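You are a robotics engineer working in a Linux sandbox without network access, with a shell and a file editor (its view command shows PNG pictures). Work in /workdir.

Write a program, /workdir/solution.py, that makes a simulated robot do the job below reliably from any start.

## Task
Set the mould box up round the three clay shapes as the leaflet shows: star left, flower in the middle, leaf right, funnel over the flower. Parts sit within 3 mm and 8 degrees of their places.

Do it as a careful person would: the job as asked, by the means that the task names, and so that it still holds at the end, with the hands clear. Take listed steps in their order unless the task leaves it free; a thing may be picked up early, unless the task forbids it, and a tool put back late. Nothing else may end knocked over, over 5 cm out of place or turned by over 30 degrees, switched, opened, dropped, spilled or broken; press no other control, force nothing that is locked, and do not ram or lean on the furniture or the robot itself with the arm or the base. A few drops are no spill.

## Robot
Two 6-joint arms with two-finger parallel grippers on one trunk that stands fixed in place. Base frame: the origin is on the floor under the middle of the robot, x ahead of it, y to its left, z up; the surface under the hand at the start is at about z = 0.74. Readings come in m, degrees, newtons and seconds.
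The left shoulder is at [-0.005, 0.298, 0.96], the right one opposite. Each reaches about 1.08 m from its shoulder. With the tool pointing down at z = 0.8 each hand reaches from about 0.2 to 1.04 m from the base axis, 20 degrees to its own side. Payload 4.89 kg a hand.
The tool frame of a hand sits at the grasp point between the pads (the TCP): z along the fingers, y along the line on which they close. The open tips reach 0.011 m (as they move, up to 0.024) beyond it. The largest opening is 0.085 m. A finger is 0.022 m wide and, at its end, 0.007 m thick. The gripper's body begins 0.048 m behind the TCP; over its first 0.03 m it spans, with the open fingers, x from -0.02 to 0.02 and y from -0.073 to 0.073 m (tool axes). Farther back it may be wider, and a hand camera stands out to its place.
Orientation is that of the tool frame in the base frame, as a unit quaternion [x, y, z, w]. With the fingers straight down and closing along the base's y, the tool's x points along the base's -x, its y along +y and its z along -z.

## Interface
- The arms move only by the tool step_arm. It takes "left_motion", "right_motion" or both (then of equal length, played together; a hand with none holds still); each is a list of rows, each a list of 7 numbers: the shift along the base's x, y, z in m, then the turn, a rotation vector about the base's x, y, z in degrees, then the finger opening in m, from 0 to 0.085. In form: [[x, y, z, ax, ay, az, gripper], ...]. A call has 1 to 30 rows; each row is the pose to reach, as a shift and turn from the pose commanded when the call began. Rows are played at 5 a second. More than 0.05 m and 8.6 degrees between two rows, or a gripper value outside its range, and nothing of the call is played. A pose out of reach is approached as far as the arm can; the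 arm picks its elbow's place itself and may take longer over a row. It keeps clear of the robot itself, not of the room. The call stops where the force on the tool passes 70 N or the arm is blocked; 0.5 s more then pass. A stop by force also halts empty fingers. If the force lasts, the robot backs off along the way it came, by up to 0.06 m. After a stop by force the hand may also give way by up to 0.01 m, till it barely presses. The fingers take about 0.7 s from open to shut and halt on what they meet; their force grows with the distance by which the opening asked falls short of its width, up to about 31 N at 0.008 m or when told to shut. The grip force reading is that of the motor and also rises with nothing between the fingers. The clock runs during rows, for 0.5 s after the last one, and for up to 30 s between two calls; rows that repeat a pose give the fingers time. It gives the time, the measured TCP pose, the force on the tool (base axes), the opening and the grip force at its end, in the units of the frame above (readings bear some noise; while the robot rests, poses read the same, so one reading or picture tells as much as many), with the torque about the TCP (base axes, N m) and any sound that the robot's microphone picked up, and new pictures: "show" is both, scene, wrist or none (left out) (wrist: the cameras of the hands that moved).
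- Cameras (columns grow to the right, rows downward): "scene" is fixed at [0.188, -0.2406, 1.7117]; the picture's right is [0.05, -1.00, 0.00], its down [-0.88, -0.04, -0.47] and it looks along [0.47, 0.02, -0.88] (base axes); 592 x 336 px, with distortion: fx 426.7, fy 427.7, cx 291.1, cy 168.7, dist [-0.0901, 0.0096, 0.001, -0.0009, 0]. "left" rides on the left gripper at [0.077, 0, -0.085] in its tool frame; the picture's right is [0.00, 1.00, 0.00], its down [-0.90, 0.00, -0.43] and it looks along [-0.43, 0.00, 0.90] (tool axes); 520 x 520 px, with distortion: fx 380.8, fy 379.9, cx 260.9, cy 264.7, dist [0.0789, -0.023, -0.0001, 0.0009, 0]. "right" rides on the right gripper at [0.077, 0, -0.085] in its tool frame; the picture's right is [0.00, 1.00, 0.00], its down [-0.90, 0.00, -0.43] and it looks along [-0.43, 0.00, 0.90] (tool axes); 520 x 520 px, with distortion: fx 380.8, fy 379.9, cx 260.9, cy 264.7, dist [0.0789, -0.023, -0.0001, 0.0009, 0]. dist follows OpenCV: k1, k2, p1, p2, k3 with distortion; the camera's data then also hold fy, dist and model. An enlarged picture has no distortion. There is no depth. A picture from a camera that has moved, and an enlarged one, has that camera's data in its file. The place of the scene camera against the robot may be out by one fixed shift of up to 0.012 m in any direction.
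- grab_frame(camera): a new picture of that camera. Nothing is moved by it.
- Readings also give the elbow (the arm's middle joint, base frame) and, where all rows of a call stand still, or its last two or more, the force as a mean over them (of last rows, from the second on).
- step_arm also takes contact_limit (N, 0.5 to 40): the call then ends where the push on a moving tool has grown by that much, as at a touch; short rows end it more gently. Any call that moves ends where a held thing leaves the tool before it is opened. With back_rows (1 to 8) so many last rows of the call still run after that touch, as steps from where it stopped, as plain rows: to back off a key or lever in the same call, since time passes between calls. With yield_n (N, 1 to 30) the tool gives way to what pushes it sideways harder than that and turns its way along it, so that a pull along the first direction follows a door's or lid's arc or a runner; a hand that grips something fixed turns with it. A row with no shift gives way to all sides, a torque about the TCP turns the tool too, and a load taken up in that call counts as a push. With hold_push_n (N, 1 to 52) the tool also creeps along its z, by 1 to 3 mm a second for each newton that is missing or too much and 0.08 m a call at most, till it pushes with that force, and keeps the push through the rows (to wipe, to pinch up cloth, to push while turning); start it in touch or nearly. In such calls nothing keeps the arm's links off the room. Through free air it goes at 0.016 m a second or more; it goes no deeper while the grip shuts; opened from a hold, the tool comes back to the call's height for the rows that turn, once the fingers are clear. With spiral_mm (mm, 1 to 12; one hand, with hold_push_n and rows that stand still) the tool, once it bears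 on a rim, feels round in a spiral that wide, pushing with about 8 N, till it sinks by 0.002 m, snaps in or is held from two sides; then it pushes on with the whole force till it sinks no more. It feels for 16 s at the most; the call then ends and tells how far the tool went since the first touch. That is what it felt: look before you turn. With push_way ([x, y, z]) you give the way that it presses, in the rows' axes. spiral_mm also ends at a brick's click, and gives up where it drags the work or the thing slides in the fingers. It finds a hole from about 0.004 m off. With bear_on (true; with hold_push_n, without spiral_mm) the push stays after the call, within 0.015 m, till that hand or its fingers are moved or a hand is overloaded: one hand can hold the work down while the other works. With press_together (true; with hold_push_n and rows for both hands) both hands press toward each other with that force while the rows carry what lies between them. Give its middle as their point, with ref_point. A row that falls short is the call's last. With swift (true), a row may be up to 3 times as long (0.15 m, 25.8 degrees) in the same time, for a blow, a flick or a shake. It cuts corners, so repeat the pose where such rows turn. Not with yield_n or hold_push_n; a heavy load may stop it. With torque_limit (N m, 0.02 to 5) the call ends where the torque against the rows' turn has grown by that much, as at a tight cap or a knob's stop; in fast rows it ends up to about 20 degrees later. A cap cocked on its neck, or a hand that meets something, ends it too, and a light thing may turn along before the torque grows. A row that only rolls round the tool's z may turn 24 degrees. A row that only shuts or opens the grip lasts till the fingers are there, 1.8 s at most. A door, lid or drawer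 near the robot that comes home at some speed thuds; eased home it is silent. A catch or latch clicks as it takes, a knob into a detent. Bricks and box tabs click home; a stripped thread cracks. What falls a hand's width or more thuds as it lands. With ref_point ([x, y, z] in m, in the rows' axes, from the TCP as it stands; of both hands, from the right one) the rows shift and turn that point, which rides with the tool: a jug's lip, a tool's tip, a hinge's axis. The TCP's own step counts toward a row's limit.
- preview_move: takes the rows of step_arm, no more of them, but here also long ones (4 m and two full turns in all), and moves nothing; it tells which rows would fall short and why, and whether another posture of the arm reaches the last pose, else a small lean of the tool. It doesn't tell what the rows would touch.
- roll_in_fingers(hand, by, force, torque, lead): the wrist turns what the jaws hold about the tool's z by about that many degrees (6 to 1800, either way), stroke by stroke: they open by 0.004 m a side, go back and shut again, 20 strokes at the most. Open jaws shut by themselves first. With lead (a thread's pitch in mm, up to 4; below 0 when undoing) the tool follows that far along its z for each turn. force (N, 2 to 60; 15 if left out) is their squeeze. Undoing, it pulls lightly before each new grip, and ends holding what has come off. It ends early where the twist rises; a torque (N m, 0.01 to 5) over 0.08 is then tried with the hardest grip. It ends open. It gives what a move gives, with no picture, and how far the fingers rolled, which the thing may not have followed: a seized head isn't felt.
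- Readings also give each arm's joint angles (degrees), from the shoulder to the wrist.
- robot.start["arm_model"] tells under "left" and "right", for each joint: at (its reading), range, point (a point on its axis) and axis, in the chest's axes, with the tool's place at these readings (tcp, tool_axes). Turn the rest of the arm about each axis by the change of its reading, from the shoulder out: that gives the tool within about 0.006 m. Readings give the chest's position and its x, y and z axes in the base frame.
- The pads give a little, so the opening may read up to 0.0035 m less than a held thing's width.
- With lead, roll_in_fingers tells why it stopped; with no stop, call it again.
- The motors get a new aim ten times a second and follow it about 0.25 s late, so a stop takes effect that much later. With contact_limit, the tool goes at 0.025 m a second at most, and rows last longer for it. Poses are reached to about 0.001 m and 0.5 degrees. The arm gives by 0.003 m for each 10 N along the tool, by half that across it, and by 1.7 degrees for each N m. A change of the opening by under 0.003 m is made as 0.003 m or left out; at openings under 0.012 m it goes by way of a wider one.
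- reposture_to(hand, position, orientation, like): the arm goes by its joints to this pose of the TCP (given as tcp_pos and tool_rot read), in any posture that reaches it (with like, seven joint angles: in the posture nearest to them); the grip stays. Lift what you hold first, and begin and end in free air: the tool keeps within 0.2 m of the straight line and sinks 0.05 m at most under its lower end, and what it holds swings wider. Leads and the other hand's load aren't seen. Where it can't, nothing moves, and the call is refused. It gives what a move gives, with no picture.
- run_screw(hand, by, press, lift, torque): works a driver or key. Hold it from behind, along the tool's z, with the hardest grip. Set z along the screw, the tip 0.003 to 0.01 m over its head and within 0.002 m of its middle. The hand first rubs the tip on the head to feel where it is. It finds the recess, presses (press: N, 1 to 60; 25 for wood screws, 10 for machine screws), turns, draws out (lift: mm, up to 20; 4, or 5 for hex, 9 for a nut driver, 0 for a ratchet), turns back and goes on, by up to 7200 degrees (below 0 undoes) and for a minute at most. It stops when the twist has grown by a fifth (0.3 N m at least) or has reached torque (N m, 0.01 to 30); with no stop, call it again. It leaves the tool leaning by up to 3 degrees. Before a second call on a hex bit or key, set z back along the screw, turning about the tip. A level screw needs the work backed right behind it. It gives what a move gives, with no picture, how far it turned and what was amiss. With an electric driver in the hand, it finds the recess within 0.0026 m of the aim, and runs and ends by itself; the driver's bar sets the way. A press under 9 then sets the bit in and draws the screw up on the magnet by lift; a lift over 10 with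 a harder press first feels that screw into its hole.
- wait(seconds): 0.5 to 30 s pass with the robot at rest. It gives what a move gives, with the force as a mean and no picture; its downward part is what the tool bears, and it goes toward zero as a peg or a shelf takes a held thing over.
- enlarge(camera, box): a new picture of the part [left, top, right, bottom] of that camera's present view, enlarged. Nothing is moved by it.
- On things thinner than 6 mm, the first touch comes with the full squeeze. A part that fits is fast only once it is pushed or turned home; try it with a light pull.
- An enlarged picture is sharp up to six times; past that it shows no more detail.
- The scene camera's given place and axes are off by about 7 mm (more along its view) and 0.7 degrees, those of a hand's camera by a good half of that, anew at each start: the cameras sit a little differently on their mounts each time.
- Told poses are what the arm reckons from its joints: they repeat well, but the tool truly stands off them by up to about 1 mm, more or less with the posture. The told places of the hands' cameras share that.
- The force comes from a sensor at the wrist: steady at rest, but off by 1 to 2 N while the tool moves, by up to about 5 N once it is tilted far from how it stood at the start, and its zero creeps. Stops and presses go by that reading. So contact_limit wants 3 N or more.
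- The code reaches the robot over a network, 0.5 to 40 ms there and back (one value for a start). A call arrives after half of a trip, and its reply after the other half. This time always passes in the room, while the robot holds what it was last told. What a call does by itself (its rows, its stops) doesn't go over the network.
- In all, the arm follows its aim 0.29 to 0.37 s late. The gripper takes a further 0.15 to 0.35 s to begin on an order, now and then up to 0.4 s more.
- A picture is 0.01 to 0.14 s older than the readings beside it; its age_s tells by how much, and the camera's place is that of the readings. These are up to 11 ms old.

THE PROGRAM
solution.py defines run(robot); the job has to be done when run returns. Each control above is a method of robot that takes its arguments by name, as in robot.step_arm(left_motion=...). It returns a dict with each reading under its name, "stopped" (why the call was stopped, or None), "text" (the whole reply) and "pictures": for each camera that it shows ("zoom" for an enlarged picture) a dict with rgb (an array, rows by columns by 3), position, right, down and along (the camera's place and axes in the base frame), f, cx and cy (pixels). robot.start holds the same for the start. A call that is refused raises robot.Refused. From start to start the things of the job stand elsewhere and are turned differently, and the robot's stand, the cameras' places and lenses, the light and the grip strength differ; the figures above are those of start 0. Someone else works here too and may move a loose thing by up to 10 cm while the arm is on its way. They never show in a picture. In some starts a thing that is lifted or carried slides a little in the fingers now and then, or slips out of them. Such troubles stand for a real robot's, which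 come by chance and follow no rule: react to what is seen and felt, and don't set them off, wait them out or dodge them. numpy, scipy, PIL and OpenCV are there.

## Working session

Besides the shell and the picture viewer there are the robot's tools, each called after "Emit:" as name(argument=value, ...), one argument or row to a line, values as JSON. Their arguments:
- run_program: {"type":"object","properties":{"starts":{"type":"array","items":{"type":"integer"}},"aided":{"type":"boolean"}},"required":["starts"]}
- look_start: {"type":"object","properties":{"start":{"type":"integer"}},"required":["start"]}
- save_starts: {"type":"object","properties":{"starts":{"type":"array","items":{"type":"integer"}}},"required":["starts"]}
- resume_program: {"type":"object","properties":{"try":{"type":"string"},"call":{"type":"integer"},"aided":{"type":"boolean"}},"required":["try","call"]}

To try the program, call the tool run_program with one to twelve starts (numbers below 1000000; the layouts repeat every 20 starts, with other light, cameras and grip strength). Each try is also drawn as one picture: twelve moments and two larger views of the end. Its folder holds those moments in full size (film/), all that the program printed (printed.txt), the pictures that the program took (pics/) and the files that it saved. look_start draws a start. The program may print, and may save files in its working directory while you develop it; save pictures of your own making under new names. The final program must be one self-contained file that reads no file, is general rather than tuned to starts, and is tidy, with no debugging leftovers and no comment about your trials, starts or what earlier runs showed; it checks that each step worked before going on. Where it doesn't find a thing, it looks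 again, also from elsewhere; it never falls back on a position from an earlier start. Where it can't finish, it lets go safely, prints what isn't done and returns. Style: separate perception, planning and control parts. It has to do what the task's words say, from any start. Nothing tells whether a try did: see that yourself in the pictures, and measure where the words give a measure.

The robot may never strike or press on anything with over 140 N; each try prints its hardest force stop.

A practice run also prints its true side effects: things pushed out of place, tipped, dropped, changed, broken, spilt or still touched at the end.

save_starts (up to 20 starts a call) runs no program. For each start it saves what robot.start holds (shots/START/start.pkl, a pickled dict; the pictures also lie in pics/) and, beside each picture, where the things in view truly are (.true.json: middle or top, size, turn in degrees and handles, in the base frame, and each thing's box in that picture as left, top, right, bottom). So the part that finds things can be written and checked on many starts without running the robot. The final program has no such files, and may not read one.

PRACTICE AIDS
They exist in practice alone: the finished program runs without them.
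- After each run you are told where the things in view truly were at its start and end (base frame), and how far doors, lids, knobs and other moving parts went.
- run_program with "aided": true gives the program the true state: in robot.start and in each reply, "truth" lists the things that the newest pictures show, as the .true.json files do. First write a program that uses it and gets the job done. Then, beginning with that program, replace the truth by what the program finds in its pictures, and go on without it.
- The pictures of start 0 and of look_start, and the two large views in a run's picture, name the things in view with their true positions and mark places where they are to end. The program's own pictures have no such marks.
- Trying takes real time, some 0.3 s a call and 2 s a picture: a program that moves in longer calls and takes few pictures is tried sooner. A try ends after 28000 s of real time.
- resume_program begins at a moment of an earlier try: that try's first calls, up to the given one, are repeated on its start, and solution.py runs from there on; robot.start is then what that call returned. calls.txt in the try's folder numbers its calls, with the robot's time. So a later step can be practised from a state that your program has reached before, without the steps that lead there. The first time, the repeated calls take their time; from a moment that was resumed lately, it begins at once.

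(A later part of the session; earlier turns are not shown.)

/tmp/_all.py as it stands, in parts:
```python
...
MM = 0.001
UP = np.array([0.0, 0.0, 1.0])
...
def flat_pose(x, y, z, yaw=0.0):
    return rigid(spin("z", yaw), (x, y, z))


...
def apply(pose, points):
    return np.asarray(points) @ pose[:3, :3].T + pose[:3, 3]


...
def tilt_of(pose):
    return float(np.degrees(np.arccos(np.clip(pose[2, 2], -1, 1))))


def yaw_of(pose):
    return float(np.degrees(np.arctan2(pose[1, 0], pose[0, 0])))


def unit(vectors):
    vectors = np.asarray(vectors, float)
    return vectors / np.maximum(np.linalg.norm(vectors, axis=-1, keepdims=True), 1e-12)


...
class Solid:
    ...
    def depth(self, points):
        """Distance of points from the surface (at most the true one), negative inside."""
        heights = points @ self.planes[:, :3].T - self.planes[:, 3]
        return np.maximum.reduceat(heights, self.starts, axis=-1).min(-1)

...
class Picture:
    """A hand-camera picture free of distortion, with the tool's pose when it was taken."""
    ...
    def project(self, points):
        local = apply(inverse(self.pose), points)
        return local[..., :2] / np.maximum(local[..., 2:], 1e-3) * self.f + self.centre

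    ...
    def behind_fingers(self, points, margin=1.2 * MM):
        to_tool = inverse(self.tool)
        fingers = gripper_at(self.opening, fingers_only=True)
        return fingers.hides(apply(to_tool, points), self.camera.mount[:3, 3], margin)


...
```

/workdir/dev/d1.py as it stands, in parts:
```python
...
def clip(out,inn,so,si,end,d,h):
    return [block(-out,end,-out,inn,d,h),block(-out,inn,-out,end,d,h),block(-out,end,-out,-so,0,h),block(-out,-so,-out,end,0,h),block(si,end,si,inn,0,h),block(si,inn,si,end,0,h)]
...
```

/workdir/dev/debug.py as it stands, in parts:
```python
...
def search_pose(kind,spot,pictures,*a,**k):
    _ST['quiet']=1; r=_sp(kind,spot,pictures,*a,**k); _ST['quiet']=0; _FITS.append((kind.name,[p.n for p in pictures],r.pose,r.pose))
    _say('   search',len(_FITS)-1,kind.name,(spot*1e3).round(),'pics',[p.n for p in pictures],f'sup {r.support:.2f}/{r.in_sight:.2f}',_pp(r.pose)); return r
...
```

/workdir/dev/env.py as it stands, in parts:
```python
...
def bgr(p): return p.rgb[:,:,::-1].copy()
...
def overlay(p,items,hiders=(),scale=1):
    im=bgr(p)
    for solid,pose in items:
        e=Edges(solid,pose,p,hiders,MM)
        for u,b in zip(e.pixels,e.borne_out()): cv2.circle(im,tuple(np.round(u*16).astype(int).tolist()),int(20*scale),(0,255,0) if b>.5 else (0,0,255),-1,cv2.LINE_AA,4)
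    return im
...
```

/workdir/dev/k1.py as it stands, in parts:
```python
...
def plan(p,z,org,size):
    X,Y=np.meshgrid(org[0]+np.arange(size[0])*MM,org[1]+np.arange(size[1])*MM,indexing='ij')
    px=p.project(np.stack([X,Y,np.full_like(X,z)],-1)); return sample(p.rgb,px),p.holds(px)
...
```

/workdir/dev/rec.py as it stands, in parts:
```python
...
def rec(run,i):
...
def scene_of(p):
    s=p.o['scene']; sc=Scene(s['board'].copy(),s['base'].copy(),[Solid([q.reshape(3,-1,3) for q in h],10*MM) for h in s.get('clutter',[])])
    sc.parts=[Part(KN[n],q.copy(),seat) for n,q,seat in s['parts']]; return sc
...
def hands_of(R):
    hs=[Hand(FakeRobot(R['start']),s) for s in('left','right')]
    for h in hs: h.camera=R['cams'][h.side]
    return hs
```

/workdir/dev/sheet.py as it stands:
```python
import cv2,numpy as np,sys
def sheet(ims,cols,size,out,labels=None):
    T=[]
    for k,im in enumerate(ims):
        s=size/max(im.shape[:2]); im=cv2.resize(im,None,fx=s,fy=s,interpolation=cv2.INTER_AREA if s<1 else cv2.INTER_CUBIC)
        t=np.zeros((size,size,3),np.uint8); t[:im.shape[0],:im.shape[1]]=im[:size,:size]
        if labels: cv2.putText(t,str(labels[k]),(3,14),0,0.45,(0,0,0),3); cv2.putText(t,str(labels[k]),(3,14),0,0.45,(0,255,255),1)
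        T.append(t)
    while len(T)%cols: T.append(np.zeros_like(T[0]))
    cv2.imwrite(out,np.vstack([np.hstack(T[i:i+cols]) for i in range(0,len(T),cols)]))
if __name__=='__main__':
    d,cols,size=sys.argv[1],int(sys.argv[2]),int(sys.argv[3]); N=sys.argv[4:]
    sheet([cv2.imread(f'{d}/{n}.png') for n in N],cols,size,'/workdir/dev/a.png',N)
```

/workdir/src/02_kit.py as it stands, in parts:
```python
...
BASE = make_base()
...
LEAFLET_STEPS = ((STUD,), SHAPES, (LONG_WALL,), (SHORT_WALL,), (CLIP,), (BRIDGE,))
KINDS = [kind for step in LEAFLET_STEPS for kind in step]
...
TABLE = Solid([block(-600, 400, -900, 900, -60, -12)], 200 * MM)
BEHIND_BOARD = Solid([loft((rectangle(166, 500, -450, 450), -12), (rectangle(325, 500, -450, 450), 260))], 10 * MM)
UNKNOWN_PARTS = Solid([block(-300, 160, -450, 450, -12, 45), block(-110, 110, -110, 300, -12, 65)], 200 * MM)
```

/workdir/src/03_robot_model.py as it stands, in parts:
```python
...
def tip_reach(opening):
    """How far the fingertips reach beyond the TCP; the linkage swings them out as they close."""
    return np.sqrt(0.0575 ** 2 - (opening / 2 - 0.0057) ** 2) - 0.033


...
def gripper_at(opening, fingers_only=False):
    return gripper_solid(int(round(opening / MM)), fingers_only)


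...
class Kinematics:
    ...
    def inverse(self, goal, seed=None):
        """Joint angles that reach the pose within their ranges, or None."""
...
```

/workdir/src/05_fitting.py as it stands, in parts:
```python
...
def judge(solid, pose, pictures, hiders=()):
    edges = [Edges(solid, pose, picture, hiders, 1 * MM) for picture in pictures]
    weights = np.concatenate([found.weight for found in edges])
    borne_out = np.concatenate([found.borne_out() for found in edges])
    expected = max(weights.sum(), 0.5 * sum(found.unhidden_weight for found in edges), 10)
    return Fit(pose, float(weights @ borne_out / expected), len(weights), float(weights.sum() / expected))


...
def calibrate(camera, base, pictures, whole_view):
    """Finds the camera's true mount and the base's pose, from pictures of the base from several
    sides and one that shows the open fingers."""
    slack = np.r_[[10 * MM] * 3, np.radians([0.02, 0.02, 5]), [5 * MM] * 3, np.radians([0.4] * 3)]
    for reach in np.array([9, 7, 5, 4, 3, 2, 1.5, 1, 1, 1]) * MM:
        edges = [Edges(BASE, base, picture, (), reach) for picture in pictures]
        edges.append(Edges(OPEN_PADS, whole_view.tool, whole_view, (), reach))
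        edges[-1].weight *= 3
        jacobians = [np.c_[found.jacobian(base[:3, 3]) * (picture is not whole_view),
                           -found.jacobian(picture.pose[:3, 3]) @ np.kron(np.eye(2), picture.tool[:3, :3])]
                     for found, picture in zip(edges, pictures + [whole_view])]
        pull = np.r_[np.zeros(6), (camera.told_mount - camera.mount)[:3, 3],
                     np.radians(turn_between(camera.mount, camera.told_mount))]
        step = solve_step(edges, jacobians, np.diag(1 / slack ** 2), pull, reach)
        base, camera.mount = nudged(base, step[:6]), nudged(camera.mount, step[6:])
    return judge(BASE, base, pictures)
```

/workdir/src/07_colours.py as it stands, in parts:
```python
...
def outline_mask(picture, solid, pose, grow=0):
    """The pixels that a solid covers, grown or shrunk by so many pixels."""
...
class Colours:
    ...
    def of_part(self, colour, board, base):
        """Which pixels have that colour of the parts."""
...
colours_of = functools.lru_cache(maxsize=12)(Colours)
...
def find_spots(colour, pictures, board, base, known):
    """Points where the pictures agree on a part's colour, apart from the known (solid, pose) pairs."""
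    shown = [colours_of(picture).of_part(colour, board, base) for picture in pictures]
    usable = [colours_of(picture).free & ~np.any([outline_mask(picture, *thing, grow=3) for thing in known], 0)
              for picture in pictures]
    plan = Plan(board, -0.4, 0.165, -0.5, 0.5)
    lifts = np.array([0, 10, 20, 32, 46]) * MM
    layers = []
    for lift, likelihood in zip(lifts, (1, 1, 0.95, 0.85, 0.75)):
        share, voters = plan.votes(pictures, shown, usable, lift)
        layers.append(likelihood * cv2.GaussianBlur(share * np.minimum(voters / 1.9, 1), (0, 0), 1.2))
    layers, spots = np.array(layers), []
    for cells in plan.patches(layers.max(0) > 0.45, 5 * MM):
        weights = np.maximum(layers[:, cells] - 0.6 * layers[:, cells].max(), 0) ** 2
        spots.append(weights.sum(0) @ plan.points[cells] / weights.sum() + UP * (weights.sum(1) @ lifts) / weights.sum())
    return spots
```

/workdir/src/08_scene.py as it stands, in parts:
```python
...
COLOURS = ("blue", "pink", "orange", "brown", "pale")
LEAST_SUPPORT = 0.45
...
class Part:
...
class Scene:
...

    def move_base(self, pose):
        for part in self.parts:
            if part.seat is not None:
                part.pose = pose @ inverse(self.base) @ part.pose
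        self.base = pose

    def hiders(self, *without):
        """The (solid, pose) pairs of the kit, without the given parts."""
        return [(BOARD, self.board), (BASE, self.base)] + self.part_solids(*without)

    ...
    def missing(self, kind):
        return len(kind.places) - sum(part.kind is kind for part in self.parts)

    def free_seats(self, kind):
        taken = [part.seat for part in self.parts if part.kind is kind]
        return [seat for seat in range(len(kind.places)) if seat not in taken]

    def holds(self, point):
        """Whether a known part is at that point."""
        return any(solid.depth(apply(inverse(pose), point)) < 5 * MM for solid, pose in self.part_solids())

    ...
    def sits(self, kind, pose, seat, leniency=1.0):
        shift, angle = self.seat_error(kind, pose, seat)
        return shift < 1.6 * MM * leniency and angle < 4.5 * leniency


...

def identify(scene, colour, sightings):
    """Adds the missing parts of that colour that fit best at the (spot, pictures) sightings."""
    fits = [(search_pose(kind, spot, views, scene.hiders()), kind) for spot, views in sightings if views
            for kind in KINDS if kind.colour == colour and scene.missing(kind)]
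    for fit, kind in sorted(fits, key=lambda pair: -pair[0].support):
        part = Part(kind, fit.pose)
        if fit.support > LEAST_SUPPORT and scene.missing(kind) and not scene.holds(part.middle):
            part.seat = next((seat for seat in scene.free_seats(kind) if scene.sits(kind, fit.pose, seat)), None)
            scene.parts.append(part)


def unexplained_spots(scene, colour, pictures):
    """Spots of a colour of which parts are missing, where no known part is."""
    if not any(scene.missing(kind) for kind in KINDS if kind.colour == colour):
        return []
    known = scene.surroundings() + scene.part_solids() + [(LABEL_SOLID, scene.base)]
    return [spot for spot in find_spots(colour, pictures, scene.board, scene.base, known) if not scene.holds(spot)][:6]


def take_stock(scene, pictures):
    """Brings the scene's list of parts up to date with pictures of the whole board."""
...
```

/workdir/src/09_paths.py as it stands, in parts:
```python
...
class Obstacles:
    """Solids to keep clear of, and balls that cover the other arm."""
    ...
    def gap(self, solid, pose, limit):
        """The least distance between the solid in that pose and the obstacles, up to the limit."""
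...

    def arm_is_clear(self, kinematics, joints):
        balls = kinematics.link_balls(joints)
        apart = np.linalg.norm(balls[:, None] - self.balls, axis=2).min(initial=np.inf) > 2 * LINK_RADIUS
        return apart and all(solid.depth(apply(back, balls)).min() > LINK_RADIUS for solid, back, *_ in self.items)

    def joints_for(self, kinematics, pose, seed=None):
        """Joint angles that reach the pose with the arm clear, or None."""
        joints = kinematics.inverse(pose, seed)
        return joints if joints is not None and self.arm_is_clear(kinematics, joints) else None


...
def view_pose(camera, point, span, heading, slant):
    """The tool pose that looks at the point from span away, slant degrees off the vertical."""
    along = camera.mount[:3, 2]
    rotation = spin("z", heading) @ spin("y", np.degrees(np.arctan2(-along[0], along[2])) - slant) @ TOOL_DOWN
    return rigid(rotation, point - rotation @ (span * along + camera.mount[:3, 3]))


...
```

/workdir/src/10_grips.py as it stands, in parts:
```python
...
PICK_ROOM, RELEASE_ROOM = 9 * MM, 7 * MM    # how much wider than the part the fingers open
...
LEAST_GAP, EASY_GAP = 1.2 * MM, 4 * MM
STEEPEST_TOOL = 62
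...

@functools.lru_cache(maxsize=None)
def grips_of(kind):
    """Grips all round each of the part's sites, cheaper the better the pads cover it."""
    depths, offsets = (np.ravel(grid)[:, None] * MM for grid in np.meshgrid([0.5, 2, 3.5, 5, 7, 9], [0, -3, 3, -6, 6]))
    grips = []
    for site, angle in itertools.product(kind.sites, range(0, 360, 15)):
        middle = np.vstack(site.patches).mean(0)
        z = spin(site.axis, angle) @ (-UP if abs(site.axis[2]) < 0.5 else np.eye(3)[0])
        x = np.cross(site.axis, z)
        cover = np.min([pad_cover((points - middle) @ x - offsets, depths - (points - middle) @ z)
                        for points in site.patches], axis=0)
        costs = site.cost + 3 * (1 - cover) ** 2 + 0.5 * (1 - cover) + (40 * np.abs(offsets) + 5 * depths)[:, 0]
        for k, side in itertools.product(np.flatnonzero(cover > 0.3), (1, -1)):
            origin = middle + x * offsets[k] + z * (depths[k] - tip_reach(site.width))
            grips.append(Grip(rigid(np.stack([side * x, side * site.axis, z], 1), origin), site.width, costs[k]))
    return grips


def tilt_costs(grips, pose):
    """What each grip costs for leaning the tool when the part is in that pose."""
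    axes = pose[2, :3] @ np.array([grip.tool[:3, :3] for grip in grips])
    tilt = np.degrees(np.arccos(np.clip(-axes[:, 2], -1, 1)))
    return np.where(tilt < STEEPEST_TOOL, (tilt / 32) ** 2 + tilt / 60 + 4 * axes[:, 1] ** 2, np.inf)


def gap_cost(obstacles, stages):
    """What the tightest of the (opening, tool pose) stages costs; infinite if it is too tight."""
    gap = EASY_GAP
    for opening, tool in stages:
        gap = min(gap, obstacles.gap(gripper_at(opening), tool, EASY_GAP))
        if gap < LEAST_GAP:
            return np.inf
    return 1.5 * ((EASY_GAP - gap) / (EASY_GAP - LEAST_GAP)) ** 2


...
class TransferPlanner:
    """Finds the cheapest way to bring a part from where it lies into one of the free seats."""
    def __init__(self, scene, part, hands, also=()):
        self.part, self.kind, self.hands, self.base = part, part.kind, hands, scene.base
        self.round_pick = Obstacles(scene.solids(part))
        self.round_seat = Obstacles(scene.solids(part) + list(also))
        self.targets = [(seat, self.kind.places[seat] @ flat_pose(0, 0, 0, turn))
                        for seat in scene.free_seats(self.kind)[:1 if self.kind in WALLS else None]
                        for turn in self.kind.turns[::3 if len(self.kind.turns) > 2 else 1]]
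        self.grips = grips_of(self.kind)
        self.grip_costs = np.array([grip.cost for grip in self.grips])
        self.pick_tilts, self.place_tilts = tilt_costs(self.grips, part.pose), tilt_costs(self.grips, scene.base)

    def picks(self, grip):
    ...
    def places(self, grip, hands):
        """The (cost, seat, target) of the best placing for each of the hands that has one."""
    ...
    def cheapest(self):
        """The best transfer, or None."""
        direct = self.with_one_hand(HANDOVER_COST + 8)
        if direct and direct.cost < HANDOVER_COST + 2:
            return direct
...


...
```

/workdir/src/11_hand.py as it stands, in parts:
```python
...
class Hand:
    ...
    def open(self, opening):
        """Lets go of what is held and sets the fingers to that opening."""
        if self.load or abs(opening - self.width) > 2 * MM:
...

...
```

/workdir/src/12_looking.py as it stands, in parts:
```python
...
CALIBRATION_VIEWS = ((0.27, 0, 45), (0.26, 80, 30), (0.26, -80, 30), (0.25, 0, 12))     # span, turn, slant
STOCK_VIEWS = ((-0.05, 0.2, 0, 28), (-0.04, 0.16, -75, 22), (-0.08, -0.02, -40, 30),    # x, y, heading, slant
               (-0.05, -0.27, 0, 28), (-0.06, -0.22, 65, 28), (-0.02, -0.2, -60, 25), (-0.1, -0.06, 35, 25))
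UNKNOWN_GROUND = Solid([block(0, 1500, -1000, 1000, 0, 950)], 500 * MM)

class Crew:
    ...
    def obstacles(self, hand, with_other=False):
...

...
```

```bash
cd /workdir/dev; cat > s1.py <<'E'
from rec import *
R=rec('010',6); P=R['P']
sheet([bgr(p) for p in P[:2]+P[12:19]],5,330,'a.png',[p.n for p in P[:2]+P[12:19]])
E
python3 s1.py
```

```text
(no output)
```

View /workdir/dev/a.png

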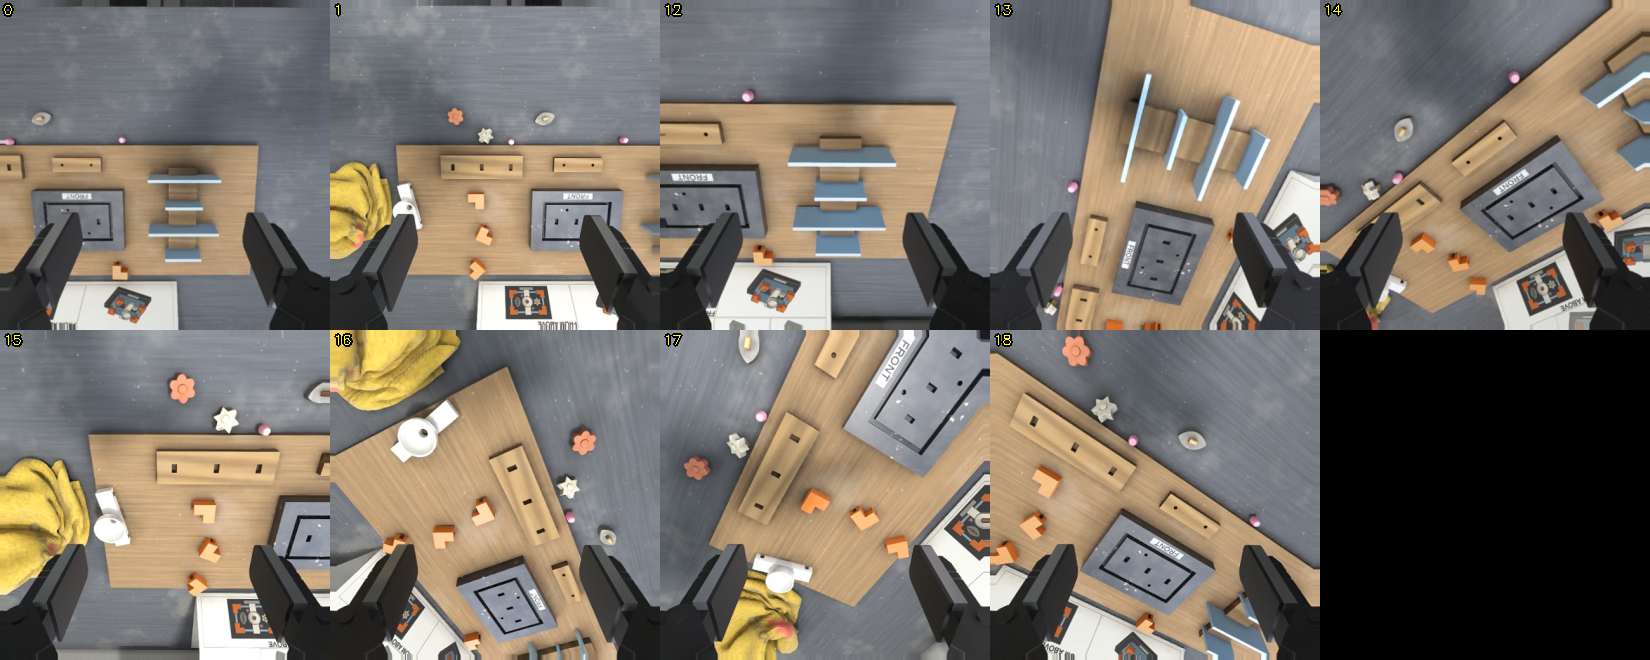

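```bash
cd /workdir; python3 - <<'E'
import re
def sub(f,a,b,cnt=1):
    s=open(f).read(); assert a in s,(f,a); open(f,'w').write(s.replace(a,b,cnt))
f='src/07_colours.py'
sub(f,'''    lifts = np.array([0, 10, 20, 32, 46]) * MM
    layers = []
    for lift, likelihood in zip(lifts, (1, 1, 0.95, 0.85, 0.75)):
''','''    on_base = BASE.depth(apply(inverse(base), plan.points)) < 0.01
    lifts = np.array([0, 10, 20, 32, 46, 62]) * MM
    layers = []
    for lift, likelihood in zip(lifts, (1, 1, 0.9, on_base, on_base, on_base)):
''')
f='src/08_scene.py'
sub(f,'''    def move_base(self, pose):
''','''    def move_base(self, pose):
        pose = flat_pose(*pose[:3, 3], yaw_of(pose))
''')
sub(f,'''def identify(scene, colour, sightings):
    """Adds the missing parts of that colour that fit best at the (spot, pictures) sightings."""
    fits = [(search_pose(kind, spot, views, scene.hiders()), kind) for spot, views in sightings if views
            for kind in KINDS if kind.colour == colour and scene.missing(kind)]
    for fit, kind in sorted(fits, key=lambda pair: -pair[0].support):
        part = Part(kind, fit.pose)
        if fit.support > LEAST_SUPPORT and scene.missing(kind) and not scene.holds(part.middle):
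            part.seat = next((seat for seat in scene.free_seats(kind) if scene.sits(kind, fit.pose, seat)), None)
            scene.parts.append(part)
''','''def colour_share(scene, kind, pose, pictures):
    """How much of the part's outline has its colour in the pictures."""
    shown = [colours_of(picture).of_part(kind.colour, scene.board, scene.base)
             [outline_mask(picture, kind.solid, pose) & colours_of(picture).free] for picture in pictures]
    return float(np.mean([pixels.sum() / max(len(pixels), 1) for pixels in shown]))


def rests(scene, kind, pose):
    """Whether a part in that pose would lie on something, neither floating nor sunk into it."""
    return abs(Obstacles(scene.hiders() + [(TABLE, scene.board)]).gap(kind.solid, pose, 1.0)) < 5.5 * MM


def identify(scene, colour, sightings):
    """Adds the missing parts of that colour that fit best at the (spot, pictures) sightings."""
    found = []
    for (spot, views), kind in itertools.product(sightings, KINDS):
        if len(views) > 1 and kind.colour == colour and scene.missing(kind):
            fit = search_pose(kind, spot, views, scene.hiders())
            if rests(scene, kind, fit.pose):
                found.append((fit.support * min(1, colour_share(scene, kind, fit.pose, views) / 0.4), Part(kind, fit.pose)))
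    for score, part in sorted(found, key=lambda pair: -pair[0]):
        kind = part.kind
        if score > LEAST_SUPPORT and scene.missing(kind) and not scene.holds(part.middle):
            part.seat = next((seat for seat in scene.free_seats(kind) if scene.sits(kind, part.pose, seat)), None)
            scene.parts.append(part)
''')
f='src/05_fitting.py'
sub(f,'''        pull = np.r_[np.zeros(6), (camera''','''        pull = np.r_[np.zeros(3), np.cross(base[:3, 2], UP), (camera''')
E
cat > dev/s2.py <<'E'
from rec import *
import env
_cs=env.colour_share
for i in map(int,sys.argv[2:]):
    R=rec(sys.argv[1],i); P=[p for p in R['P'] if p.o['where'].endswith('survey')][:7]; sc=scene_of(R['P'][-1]); sc.parts=[]; sc.move_base(sc.base)
    T={}
    for p in P:
        for t in p.o['truth']:
            if not any(w in t['name'] for w in('shirt','base','board')): T[tuple(t['centre'])]=t['name']
    L=[]
    def cs(scene,kind,pose,views):
        r=_cs(scene,kind,pose,views); c=apply(pose,kind.solid.centre); ok=any(np.linalg.norm(c-np.array(k))<.008 and kind.name.split()[-1] in n for k,n in T.items())
        L.append(f"{kind.name[:4]}{'' if ok else '!'}:{r:.2f}/{judge(kind.solid,pose,views,scene.hiders()).support:.2f}"); return r
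    env.colour_share=cs
    t=time.time(); take_stock(sc,P)
    bad=[(p.kind.name,(p.middle*1e3).round()) for p in sc.parts if not any(np.linalg.norm(p.middle-np.array(k))<.008 and p.kind.name.split()[-1] in n for k,n in T.items())]
    print(i,f'{time.time()-t:.0f}s','missing',[k.name for k in KINDS if sc.missing(k)],'bad',bad,[(p.kind.name,round(tilt_of(p.pose))) for p in sc.parts if tilt_of(p.pose)>8],'\n   ',' '.join(L),'unexpl',[(c,(s*1e3).round()) for c in COLOURS for s in unexplained_spots(sc,c,P)])
E
cd dev; (python3 s2.py 010 0 1 2 3 4 6 > o1.txt 2>&1 &  python3 s2.py 010 7 8 9 10 11 12 > o2.txt 2>&1; wait; cat o1.txt o2.txt)
```

```text
0 17s missing ['leaf', 'clip'] bad [] [('flower', 34)] 
    stud:0.91/0.80 stud:0.90/0.73 clip:0.88/0.89 clip:0.91/0.95 clip:0.88/0.87 flow:0.96/0.62 brid:0.95/0.68 star:0.83/0.78 leaf!:0.81/0.43 unexpl [('orange', array([ 796., -229.,  759.])), ('orange', array([ 711., -550.,  755.])), ('pale', array([ 564., -269.,  765.]))]
1 18s missing ['flower'] bad [] [('star', 37), ('leaf', 179)] 
    stud:0.79/0.67 stud:0.75/0.64 clip:0.88/0.89 clip:0.89/0.89 clip:0.90/0.85 clip:0.89/0.89 brid:0.98/0.73 star:0.91/0.80 leaf:0.63/0.75 unexpl [('brown', array([ 614., -240.,  762.]))]
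2 16s missing ['leaf', 'clip'] bad [] [('flower', 177), ('star', 35)] 
    stud:0.93/0.77 stud:0.94/0.71 clip:0.91/0.88 clip:0.92/0.85 clip:0.88/0.85 flow:0.76/0.70 brid:0.96/0.65 star:0.87/0.74 brid!:0.00/0.46 unexpl [('orange', array([797., -79., 759.])), ('orange', array([ 752., -143.,  814.])), ('orange', array([745., -60., 784.])), ('orange', array([755., -70., 772.])), ('pale', array([ 467., -129.,  756.]))]
3 17s missing [] bad [] [('star', 44)] 
    stud:0.90/0.83 stud:0.69/0.77 clip:0.91/0.87 clip:0.92/0.88 clip:0.88/0.82 clip:0.92/0.85 flow:0.91/0.68 brid:0.97/0.72 star!:0.91/0.38 leaf:0.87/0.77 star:0.86/0.74 leaf!:0.66/0.44 unexpl []
4 15s missing ['clip'] bad [] [('leaf', 90)] 
    stud:0.94/0.82 stud:0.95/0.84 clip:0.87/0.88 clip:0.95/0.83 clip:0.92/0.82 flow:0.89/0.68 brid:0.83/0.65 star:0.81/0.71 leaf!:0.18/0.42 star!:0.57/0.47 leaf:0.54/0.73 unexpl [('orange', array([ 788., -272.,  758.])), ('orange', array([ 788., -142.,  757.]))]
6 15s missing ['leaf', 'clip'] bad [] [('star', 36)] 
    stud:0.98/0.85 stud:0.80/0.85 clip:0.89/0.90 clip:0.89/0.89 clip:0.86/0.91 flow:0.85/0.77 brid:0.97/0.74 star:0.88/0.80 unexpl [('orange', array([845.,  46., 758.])), ('orange', array([794.,  62., 809.])), ('orange', array([ 763., -448.,  751.])), ('pale', array([ 515., -101.,  753.])), ('pale', array([647., 227., 759.]))]
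7 20s missing ['star', 'leaf'] bad [] [] 
    stud:0.91/0.79 stud:0.65/0.82 clip:0.90/0.88 clip:0.91/0.89 clip:0.91/0.90 clip:0.91/0.83 flow:0.96/0.67 brid:0.94/0.73 star!:0.03/0.29 brid!:0.10/0.33 star!:0.22/0.39 unexpl [('pale', array([ 513., -119.,  766.])), ('pale', array([ 515., -179.,  765.])), ('pale', array([553., 281., 759.])), ('pale', array([474., 291., 755.])), ('pale', array([596., 284., 760.])), ('pale', array([605., 276., 758.]))]
8 16s missing ['flower', 'clip'] bad [] [] 
    stud:0.79/0.73 stud:0.72/0.68 clip:0.83/0.90 clip:0.83/0.84 clip:0.89/0.79 brid:0.99/0.60 star!:0.33/0.36 leaf:0.75/0.74 star:0.84/0.68 leaf!:0.77/0.39 unexpl [('orange', array([841., -72., 758.])), ('orange', array([800., -87., 796.])), ('orange', array([781., -61., 808.])), ('orange', array([802., -23., 814.])), ('orange', array([ 774., -135.,  814.])), ('orange', array([ 784., -107.,  814.])), ('brown', array([ 614., -340.,  762.]))]
9 15s missing ['star', 'clip'] bad [] [('leaf', 31)] 
    stud:0.87/0.73 stud:0.87/0.63 clip:0.85/0.80 clip:0.83/0.82 clip:0.74/0.86 flow:0.90/0.67 star!:0.36/0.34 brid:0.98/0.55 star!:0.49/0.32 leaf:0.57/0.75 unexpl [('orange', array([ 843., -248.,  758.])), ('orange', array([ 848., -285.,  772.])), ('pale', array([ 612., -230.,  763.]))]
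10 15s missing ['clip'] bad [] [('flower', 177)] 
    stud:0.98/0.71 stud:0.92/0.72 clip:0.89/0.84 flow:0.71/0.66 leaf!:0.92/0.41 brid:0.95/0.75 star!:0.92/0.35 leaf:0.92/0.80 star:0.88/0.76 leaf!:0.90/0.39 unexpl [('orange', array([ 793., -104.,  759.])), ('orange', array([ 777., -172.,  759.])), ('orange', array([794., 143., 757.])), ('orange', array([743., -89., 795.])), ('orange', array([744., 127., 751.]))]
11 16s missing ['star'] bad [] [('leaf', 93)] 
    stud:0.81/0.79 stud:0.68/0.87 clip:0.61/0.86 clip:0.74/0.96 clip:0.88/0.77 clip:0.76/0.76 flow:0.71/0.60 brid:0.88/0.67 leaf:0.54/0.69 unexpl [('pale', array([ 428., -144.,  753.]))]
12 12s missing ['clip', 'bridge'] bad [] [('leaf', 54)] 
    stud:0.81/0.75 stud:0.80/0.74 clip:0.88/0.83 clip:0.62/0.80 clip:0.87/0.86 flow:0.95/0.61 leaf:0.84/0.67 star:0.80/0.69 unexpl [('orange', array([ 787., -170.,  759.])), ('orange', array([764.,  24., 768.])), ('orange', array([ 736., -128.,  811.])), ('orange', array([744., -40., 796.])), ('orange', array([766., -85., 762.])), ('orange', array([775., -81., 752.])), ('pale', array([ 782., -332.,  761.])), ('pale', array([ 826., -529.,  772.]))]
```

```bash
cd /workdir; cat > dev/ed.py <<'E'
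def sub(f,a,b,cnt=1):
    import glob
    f=glob.glob(f'/workdir/src/{f}*')[0] if f[:2].isdigit() else f
    s=open(f).read(); assert a in s,(f,a[:80]); assert cnt!=1 or s.count(a)==1,(f,'multiple',a[:80]); open(f,'w').write(s.replace(a,b))
def cut(f,start,end,new):
    "replace from start up to (not including) end; end None = end of file"
    import glob
    f=glob.glob(f'/workdir/src/{f}*')[0] if f[:2].isdigit() else f
    s=open(f).read(); i=s.index(start); j=len(s) if end is None else s.index(end,i+1); open(f,'w').write(s[:i]+new+s[j:])
E
cd dev; python3 - <<'E'
from ed import *
sub('08','''    """Whether a part in that pose would lie on something, neither floating nor sunk into it."""
    return abs(Obstacles(scene.hiders() + [(TABLE, scene.board)]).gap(kind.solid, pose, 1.0)) < 5.5 * MM
''','''    """Whether a part in that pose would lie on something, sunk into it by no more than its peg."""
    return -13 * MM < Obstacles(scene.hiders() + [(TABLE, scene.board)]).gap(kind.solid, pose, 0.01) < 5 * MM
''')
E
cat > s3.py <<'E'
from rec import *
R=rec('010',6); H=hands_of(R); sc=scene_of(R['P'][-1]); sc.parts=[]; cam=H[0].camera
gx,gy=np.meshgrid(np.arange(-.27,.151,.02),np.arange(-.42,.421,.03)); G=np.c_[gx.ravel(),gy.ravel(),0*gx.ravel()+.01]
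w=np.where((G[:,0]>-.21)&(G[:,1]<.2)&(G[:,1]>-.38),1,.35)
def cover(x,y,h,s,span=.38):
    p=Picture.__new__(Picture); p.camera=cam; p.opening=.085; p.tool=view_pose(cam,np.array([x,y,0.]),span,h,s); p.f=cam.f; p.centre=cam.centre; p.size=cam.size
    ok=p.holds(p.project(G),20)&~p.behind_fingers(G,8*MM); d=p.pose[:3,3]-G
    return ok*np.clip(.42/np.linalg.norm(d,axis=1),0,1.15),unit(d)
def feasible(x,y,h,s):
    hand=H[0] if y>-.04 else H[1]
    for bx,by in((.618,.02),(.718,.02),(.718,-.13),(.618,-.13)):
        b=flat_pose(bx,by,.752); ob=Obstacles([(BEHIND_BOARD,b),(UNKNOWN_PARTS,b)]); pose=view_pose(cam,apply(b,[x,y,0]),.38,h,s)
        if ob.gap(gripper_at(.085),pose,.014)<.014 or ob.joints_for(hand.kinematics,pose) is None: return False
    return True
C=[(x,y,h,s) for x in(-.14,-.08,-.02,.04,.09) for y in(-.3,-.22,-.14,-.06,.02,.1,.2,.28) for h in(-80,-40,0,40,80) for s in(15,30)]
C=[c for c in C if feasible(*c)]; V={c:cover(*c) for c in C}; print(len(C))
def score(S):
    q=np.array([V[c][0] for c in S]); d=np.array([V[c][1] for c in S]); sn=np.linalg.norm(np.cross(d[:,None],d[None]),axis=-1)
    pair=(np.minimum(q[:,None],q[None])*np.clip(sn/.5,0,1)).max((0,1)); return ((pair+.5*np.minimum(q.sum(0),3)/3)*w).sum()/w.sum()/1.5,pair
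print('now',score(list(map(tuple,[min(C,key=lambda c:np.abs((np.array(c)-v)*[10,10,.02,.02]).sum()) for v in STOCK_VIEWS])))[0])
for n in(8,9):
    S=[C[i] for i in np.random.RandomState(0).choice(len(C),n)]
    for it in range(3):
        for k in range(n): S[k]=max(C,key=lambda c:score(S[:k]+[c]+S[k+1:])[0])
    s,pair=score(S); print(n,s,sorted(S,key=lambda c:-c[1]),(pair<.3).mean(),(pair[w==1]<.3).mean())
E
python3 s3.py & python3 s2.py 010 7 11 12; wait
```

```text
378
now 0.7789105291534013
8 0.9437296001250947 [(-0.02, 0.28, 80, 15), (0.04, 0.2, -80, 30), (-0.08, 0.1, 0, 30), (-0.08, 0.02, 80, 30), (0.04, -0.14, -80, 30), (-0.02, -0.22, 80, 30), (-0.08, -0.22, 0, 30), (0.09, -0.3, -40, 30)] 0.1677115987460815 0.0110803324099723
9 0.9799549526746628 [(-0.02, 0.28, 80, 15), (-0.08, 0.2, 0, 30), (0.04, 0.2, -80, 30), (-0.08, 0.02, 80, 30), (-0.02, -0.06, -80, 15), (0.04, -0.14, 80, 30), (-0.08, -0.22, 80, 15), (-0.08, -0.22, 0, 30), (0.04, -0.3, -80, 30)] 0.11285266457680251 0.002770083102493075
7 19s missing [] bad [] [] 
    stud:0.91/0.79 stud:0.65/0.82 clip:0.90/0.88 clip:0.91/0.89 clip:0.91/0.90 clip:0.91/0.83 flow:0.96/0.67 star!:0.37/0.42 leaf!:0.51/0.40 brid:0.94/0.73 star!:0.24/0.43 leaf:0.92/0.77 star:0.82/0.72 leaf!:0.68/0.42 star!:0.03/0.29 leaf!:0.22/0.37 brid!:0.10/0.33 star!:0.22/0.39 leaf!:0.11/0.41 brid!:0.11/0.39 unexpl []
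11 14s missing [] bad [('star', array([ 427., -146.,  742.]))] [('leaf', 93)] 
    stud:0.81/0.79 stud:0.68/0.87 clip:0.61/0.86 clip:0.74/0.96 clip:0.88/0.77 clip:0.76/0.76 flow:0.71/0.60 star!:0.62/0.39 leaf!:0.68/0.40 brid:0.88/0.67 star!:0.60/0.52 leaf:0.54/0.69 star!:0.61/0.60 leaf!:0.57/0.45 unexpl []
12 11s missing ['clip', 'bridge'] bad [] [('leaf', 54)] 
    stud:0.81/0.75 stud:0.80/0.74 clip:0.88/0.83 clip:0.62/0.80 clip:0.87/0.86 clip!:0.01/0.53 flow:0.95/0.61 star!:0.78/0.39 leaf:0.84/0.67 star:0.80/0.69 leaf!:0.66/0.40 brid!:0.01/0.40 unexpl [('orange', array([ 787., -170.,  759.])), ('orange', array([764.,  24., 768.])), ('orange', array([ 736., -128.,  811.])), ('orange', array([744., -40., 796.])), ('orange', array([766., -85., 762.])), ('orange', array([775., -81., 752.])), ('pale', array([ 782., -332.,  761.])), ('pale', array([ 826., -529.,  772.]))]
```

```bash
cd /workdir/dev; python3 - <<'E'
from ed import *
cut('12','STOCK_VIEWS = ','UNKNOWN_GROUND','''STOCK_VIEWS = (                                                                          # x, y, heading, slant
    (0.04, 0.2, -80, 30), (-0.08, 0.2, 0, 30), (-0.02, 0.28, 80, 15), (-0.08, 0.02, 80, 30), (0.04, -0.14, 80, 30),
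    (-0.08, -0.22, 80, 15), (-0.08, -0.22, 0, 30), (0.04, -0.3, -80, 30), (-0.02, -0.06, -80, 15))
''')
sub('09','''    def arm_is_clear(''','''    def point_gaps(self, points, limit):
        """The distance of each point from the solids, up to the limit."""
        gaps = np.full(points.shape[:-1], limit)
        for solid, back, _, low, high in self.items:
            near = np.all((points > low - limit) & (points < high + limit), axis=-1)
            if near.any():
                gaps[near] = np.minimum(gaps[near], solid.depth(apply(back, points[near])))
        return gaps

    def arm_is_clear(''')
cut('10','def tilt_costs','def gap_cost','''@functools.lru_cache(maxsize=None)
def outer_corners(opening):
    """The corners of the fingers and the camera that are the first to meet something."""
    half, tip = opening / 2 / MM, tip_reach(opening) / MM
    corners = [(x, half + y, tip - z) for x, y, z in ((6, 0, 0), (6, 7, 0), (11, 0, 5), (11, 7, 5), (7.5, 13.5, 5.5),
                                                      (11, 7, 15), (14, 32, 36))]
    corners = [(x * a, y * b, z) for x, y, z in corners for a in (1, -1) for b in (1, -1)]
    return np.array(corners + [(107, 21, -78), (107, -21, -78)]) * MM


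def rough_costs(grips, poses, obstacles, room):
    """What each grip costs for leaning the tool when the part is in the poses, which differ only in
    place and heading; infinite where a corner of the gripper meets an obstacle in all of them."""
    tools = np.array([grip.tool for grip in grips])
    axes = poses[0][2, :3] @ tools[:, :3, :3]
    tilt = np.degrees(np.arccos(np.clip(-axes[:, 2], -1, 1)))
    costs = (tilt / 32) ** 2 + tilt / 60 + 4 * axes[:, 1] ** 2
    left = np.flatnonzero(tilt < STEEPEST_TOOL)
    corners = np.array([outer_corners(grip.width + room) for grip in grips]) @ tools[:, :3, :3].transpose(0, 2, 1)
    corners += tools[:, None, :3, 3]
    clear = np.zeros(len(grips), bool)
    for pose in poses:
        clear[left] = obstacles.point_gaps(apply(pose, corners[left]), EASY_GAP).min(1) >= LEAST_GAP
        left = left[~clear[left]]
    return np.where(clear, costs, np.inf)


''')
sub('10','''        self.pick_tilts, self.place_tilts = tilt_costs(self.grips, part.pose), tilt_costs(self.grips, scene.base)
''','''        self.pick_tilts = rough_costs(self.grips, [part.pose], self.round_pick, PICK_ROOM)
        self.place_tilts = rough_costs(self.grips, [scene.base @ target for _, target in self.targets],
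                                       self.round_seat, RELEASE_ROOM)
''')
sub('10','self.kind.turns[::3 if len(self.kind.turns) > 2 else 1]','self.kind.turns[::4 if len(self.kind.turns) > 2 else 1]')
E
cat > p1.py <<'E'
from rec import *
def desc(r,part): return r and f"cost {r.cost:.1f} {r.picker.side[0]}{'>'+r.placer.side[0] if r.meeting is not None else ''} w{r.pick_grip.width*1e3:.0f}/{r.place_grip.width*1e3:.0f} gc{r.pick_grip.cost:.1f}/{r.place_grip.cost:.1f} tilt {180-tilt_of(part.pose@r.pick_grip.tool):.0f}/{180-tilt_of(r.target@r.place_grip.tool):.0f}"
if __name__=='__main__':
  for i in map(int,sys.argv[2:]):
    R=rec(sys.argv[1],i); sc=scene_of(R['P'][-1]); H=hands_of(R); sc.move_base(sc.base); print('== start',i)
    for step in LEAFLET_STEPS:
        for part in [p for p in sc.parts if p.kind in step]:
            t=time.time(); r=TransferPlanner(sc,part,H).cheapest(); t=time.time()-t
            if r is None or r.cost>2.6 or t>3 or i==5: print(f'{part.kind.name:10s} t{tilt_of(part.pose):3.0f} {t:4.1f}s',desc(r,part))
            part.seat=r.seat if r else sc.free_seats(part.kind)[0]; part.pose=sc.base@part.kind.places[part.seat]
E
(python3 p1.py 009 5; python3 p1.py 010 0 1 2 3 ) > o1.txt 2>&1 &  python3 p1.py 010 4 6 8 10 11 12 > o2.txt 2>&1; wait; cat o1.txt o2.txt
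```

```text
== start 5
stud       t  1  4.1s cost 1.0 r w13/13 gc0.7/0.7 tilt 1/0
Traceback (most recent call last):
  File "/workdir/dev/p1.py", line 8, in <module>
    t=time.time(); r=TransferPlanner(sc,part,H).cheapest(); t=time.time()-t
                     ~~~~~~~~~~~~~~~^^^^^^^^^^^
  File "/tmp/_all.py", line 1412, in __init__
    self.place_tilts = rough_costs(self.grips, [scene.base @ target for _, target in self.targets],
                       ~~~~~~~~~~~^^^^^^^^^^^^^^^^^^^^^^^^^^^^^^^^^^^^^^^^^^^^^^^^^^^^^^^^^^^^^^^^^
  File "/tmp/_all.py", line 1354, in rough_costs
    axes = poses[0][2, :3] @ tools[:, :3, :3]
           ~~~~~^^^
IndexError: list index out of range
== start 0
stud       t  0  9.6s cost 0.8 l w13/13 gc0.4/0.4 tilt 0/0
stud       t  0  5.6s cost 0.8 l w13/13 gc0.4/0.4 tilt 0/0
flower     t 34  0.5s cost 3.8 r w30/30 gc1.5/1.5 tilt 19/15
== start 1
stud       t  0  5.1s cost 0.9 l w13/13 gc0.7/0.7 tilt 0/0
star       t 36  0.3s cost 3.2 l w30/30 gc0.9/0.9 tilt 36/0
leaf       t180  3.6s cost 7.6 l>r w6/42 gc0.1/2.2 tilt 0/0
== start 2
stud       t  1  4.3s cost 0.7 r w13/13 gc0.4/0.4 tilt 1/0
stud       t  0  4.5s cost 0.8 l w13/13 gc0.6/0.6 tilt 0/0
flower     t180  3.3s cost 5.6 r>l w6/30 gc0.1/0.2 tilt 0/0
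leaf       t179  3.0s cost 7.6 r>l w6/42 gc0.1/2.2 tilt 1/0
star       t 37  0.3s cost 3.8 r w30/30 gc1.5/1.5 tilt 25/15
== start 3
stud       t  0  5.7s cost 0.9 r w13/13 gc0.6/0.6 tilt 0/0
stud       t  1  4.7s cost 3.5 r w13/13 gc1.2/1.2 tilt 15/15
leaf       t  6  0.3s cost 2.6 l w42/42 gc2.2/2.2 tilt 6/0
star       t 44  1.7s None
== start 4
stud       t  1  7.1s cost 0.9 r w13/13 gc0.7/0.7 tilt 1/0
leaf       t 87  3.2s None
== start 6
stud       t  1  5.4s cost 0.8 l w13/13 gc0.6/0.6 tilt 1/0
star       t 37  0.2s cost 4.4 r w30/30 gc1.2/1.2 tilt 37/0
leaf       t180  3.4s cost 7.6 l>r w6/42 gc0.1/2.2 tilt 0/0
clip       t 41  0.9s cost 4.1 l w18/18 gc0.2/0.2 tilt 27/30
== start 8
stud       t  1  4.1s cost 0.7 r w13/13 gc0.4/0.4 tilt 1/0
leaf       t  1  0.5s cost 2.8 r w42/42 gc2.6/2.6 tilt 1/0
== start 10
stud       t  1  9.1s cost 0.6 r w13/13 gc0.4/0.4 tilt 1/0
stud       t  1  5.3s cost 0.7 l w13/13 gc0.4/0.4 tilt 1/0
flower     t180  3.1s cost 5.5 l>r w6/30 gc0.1/0.2 tilt 0/0
== start 11
stud       t  1  4.5s cost 1.2 l w13/13 gc0.7/0.7 tilt 1/0
leaf       t 88  2.2s cost 8.7 l w42/42 gc3.0/3.0 tilt 43/45
star       t180  2.9s cost 5.7 r>l w6/30 gc0.1/0.4 tilt 0/0
== start 12
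stud       t  1  7.7s cost 0.8 l w13/13 gc0.4/0.4 tilt 1/0
stud       t  0  5.3s cost 2.1 l w13/13 gc0.6/0.6 tilt 15/15
leaf       t 57  1.6s None
```

```bash
cd /workdir/dev; cat > s4.py <<'E'
from rec import *
ims=[];lab=[]
for i,n in((3,'star'),(4,'leaf'),(12,'leaf'),(11,'leaf')):
    R=rec('010',i); sc=scene_of(R['P'][-1]); part=[p for p in sc.parts if p.kind.name==n][0]
    print(i,n,(inverse(sc.board)@part.pose)[:3]*[1,1,1,1e3],[(p.kind.name,((p.middle-part.middle)*1e3).round()) for p in sc.parts if 0<np.linalg.norm(p.middle-part.middle)<.07])
    ps=[p for p in R['P'] if p.o['where'].endswith('measure') and np.linalg.norm(p.project(part.middle)-p.size/2)<80]
    for p in ps[:3]: ims.append(overlay(p,[(part.kind.solid,part.pose)],scale=.7)); lab.append(f'{i} {n} {p.n}')
sheet(ims,5,340,'a.png',lab)
E
python3 s4.py
```

```text
3 star [[   0.175    0.827   -0.535 -165.09 ]
 [  -0.778    0.449    0.439 -196.814]
 [   0.603    0.34     0.722   -0.226]] []
4 leaf [[   0.706    0.085   -0.703 -174.684]
 [  -0.705   -0.015   -0.709 -142.574]
 [  -0.07     0.996    0.05     1.131]] [('star', array([  1., -61.,  -0.]))]
12 leaf [[  -0.897    0.23     0.377  -65.477]
 [   0.146   -0.651    0.745 -150.964]
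 [   0.417    0.723    0.551   12.193]] [('clip', array([62., 17., -5.]))]
11 leaf [[  -0.516    0.002   -0.857 -166.117]
 [  -0.855   -0.067    0.514  -27.239]
 [  -0.056    0.998    0.037    1.171]] [('stud', array([30., 25., 11.]))]
```

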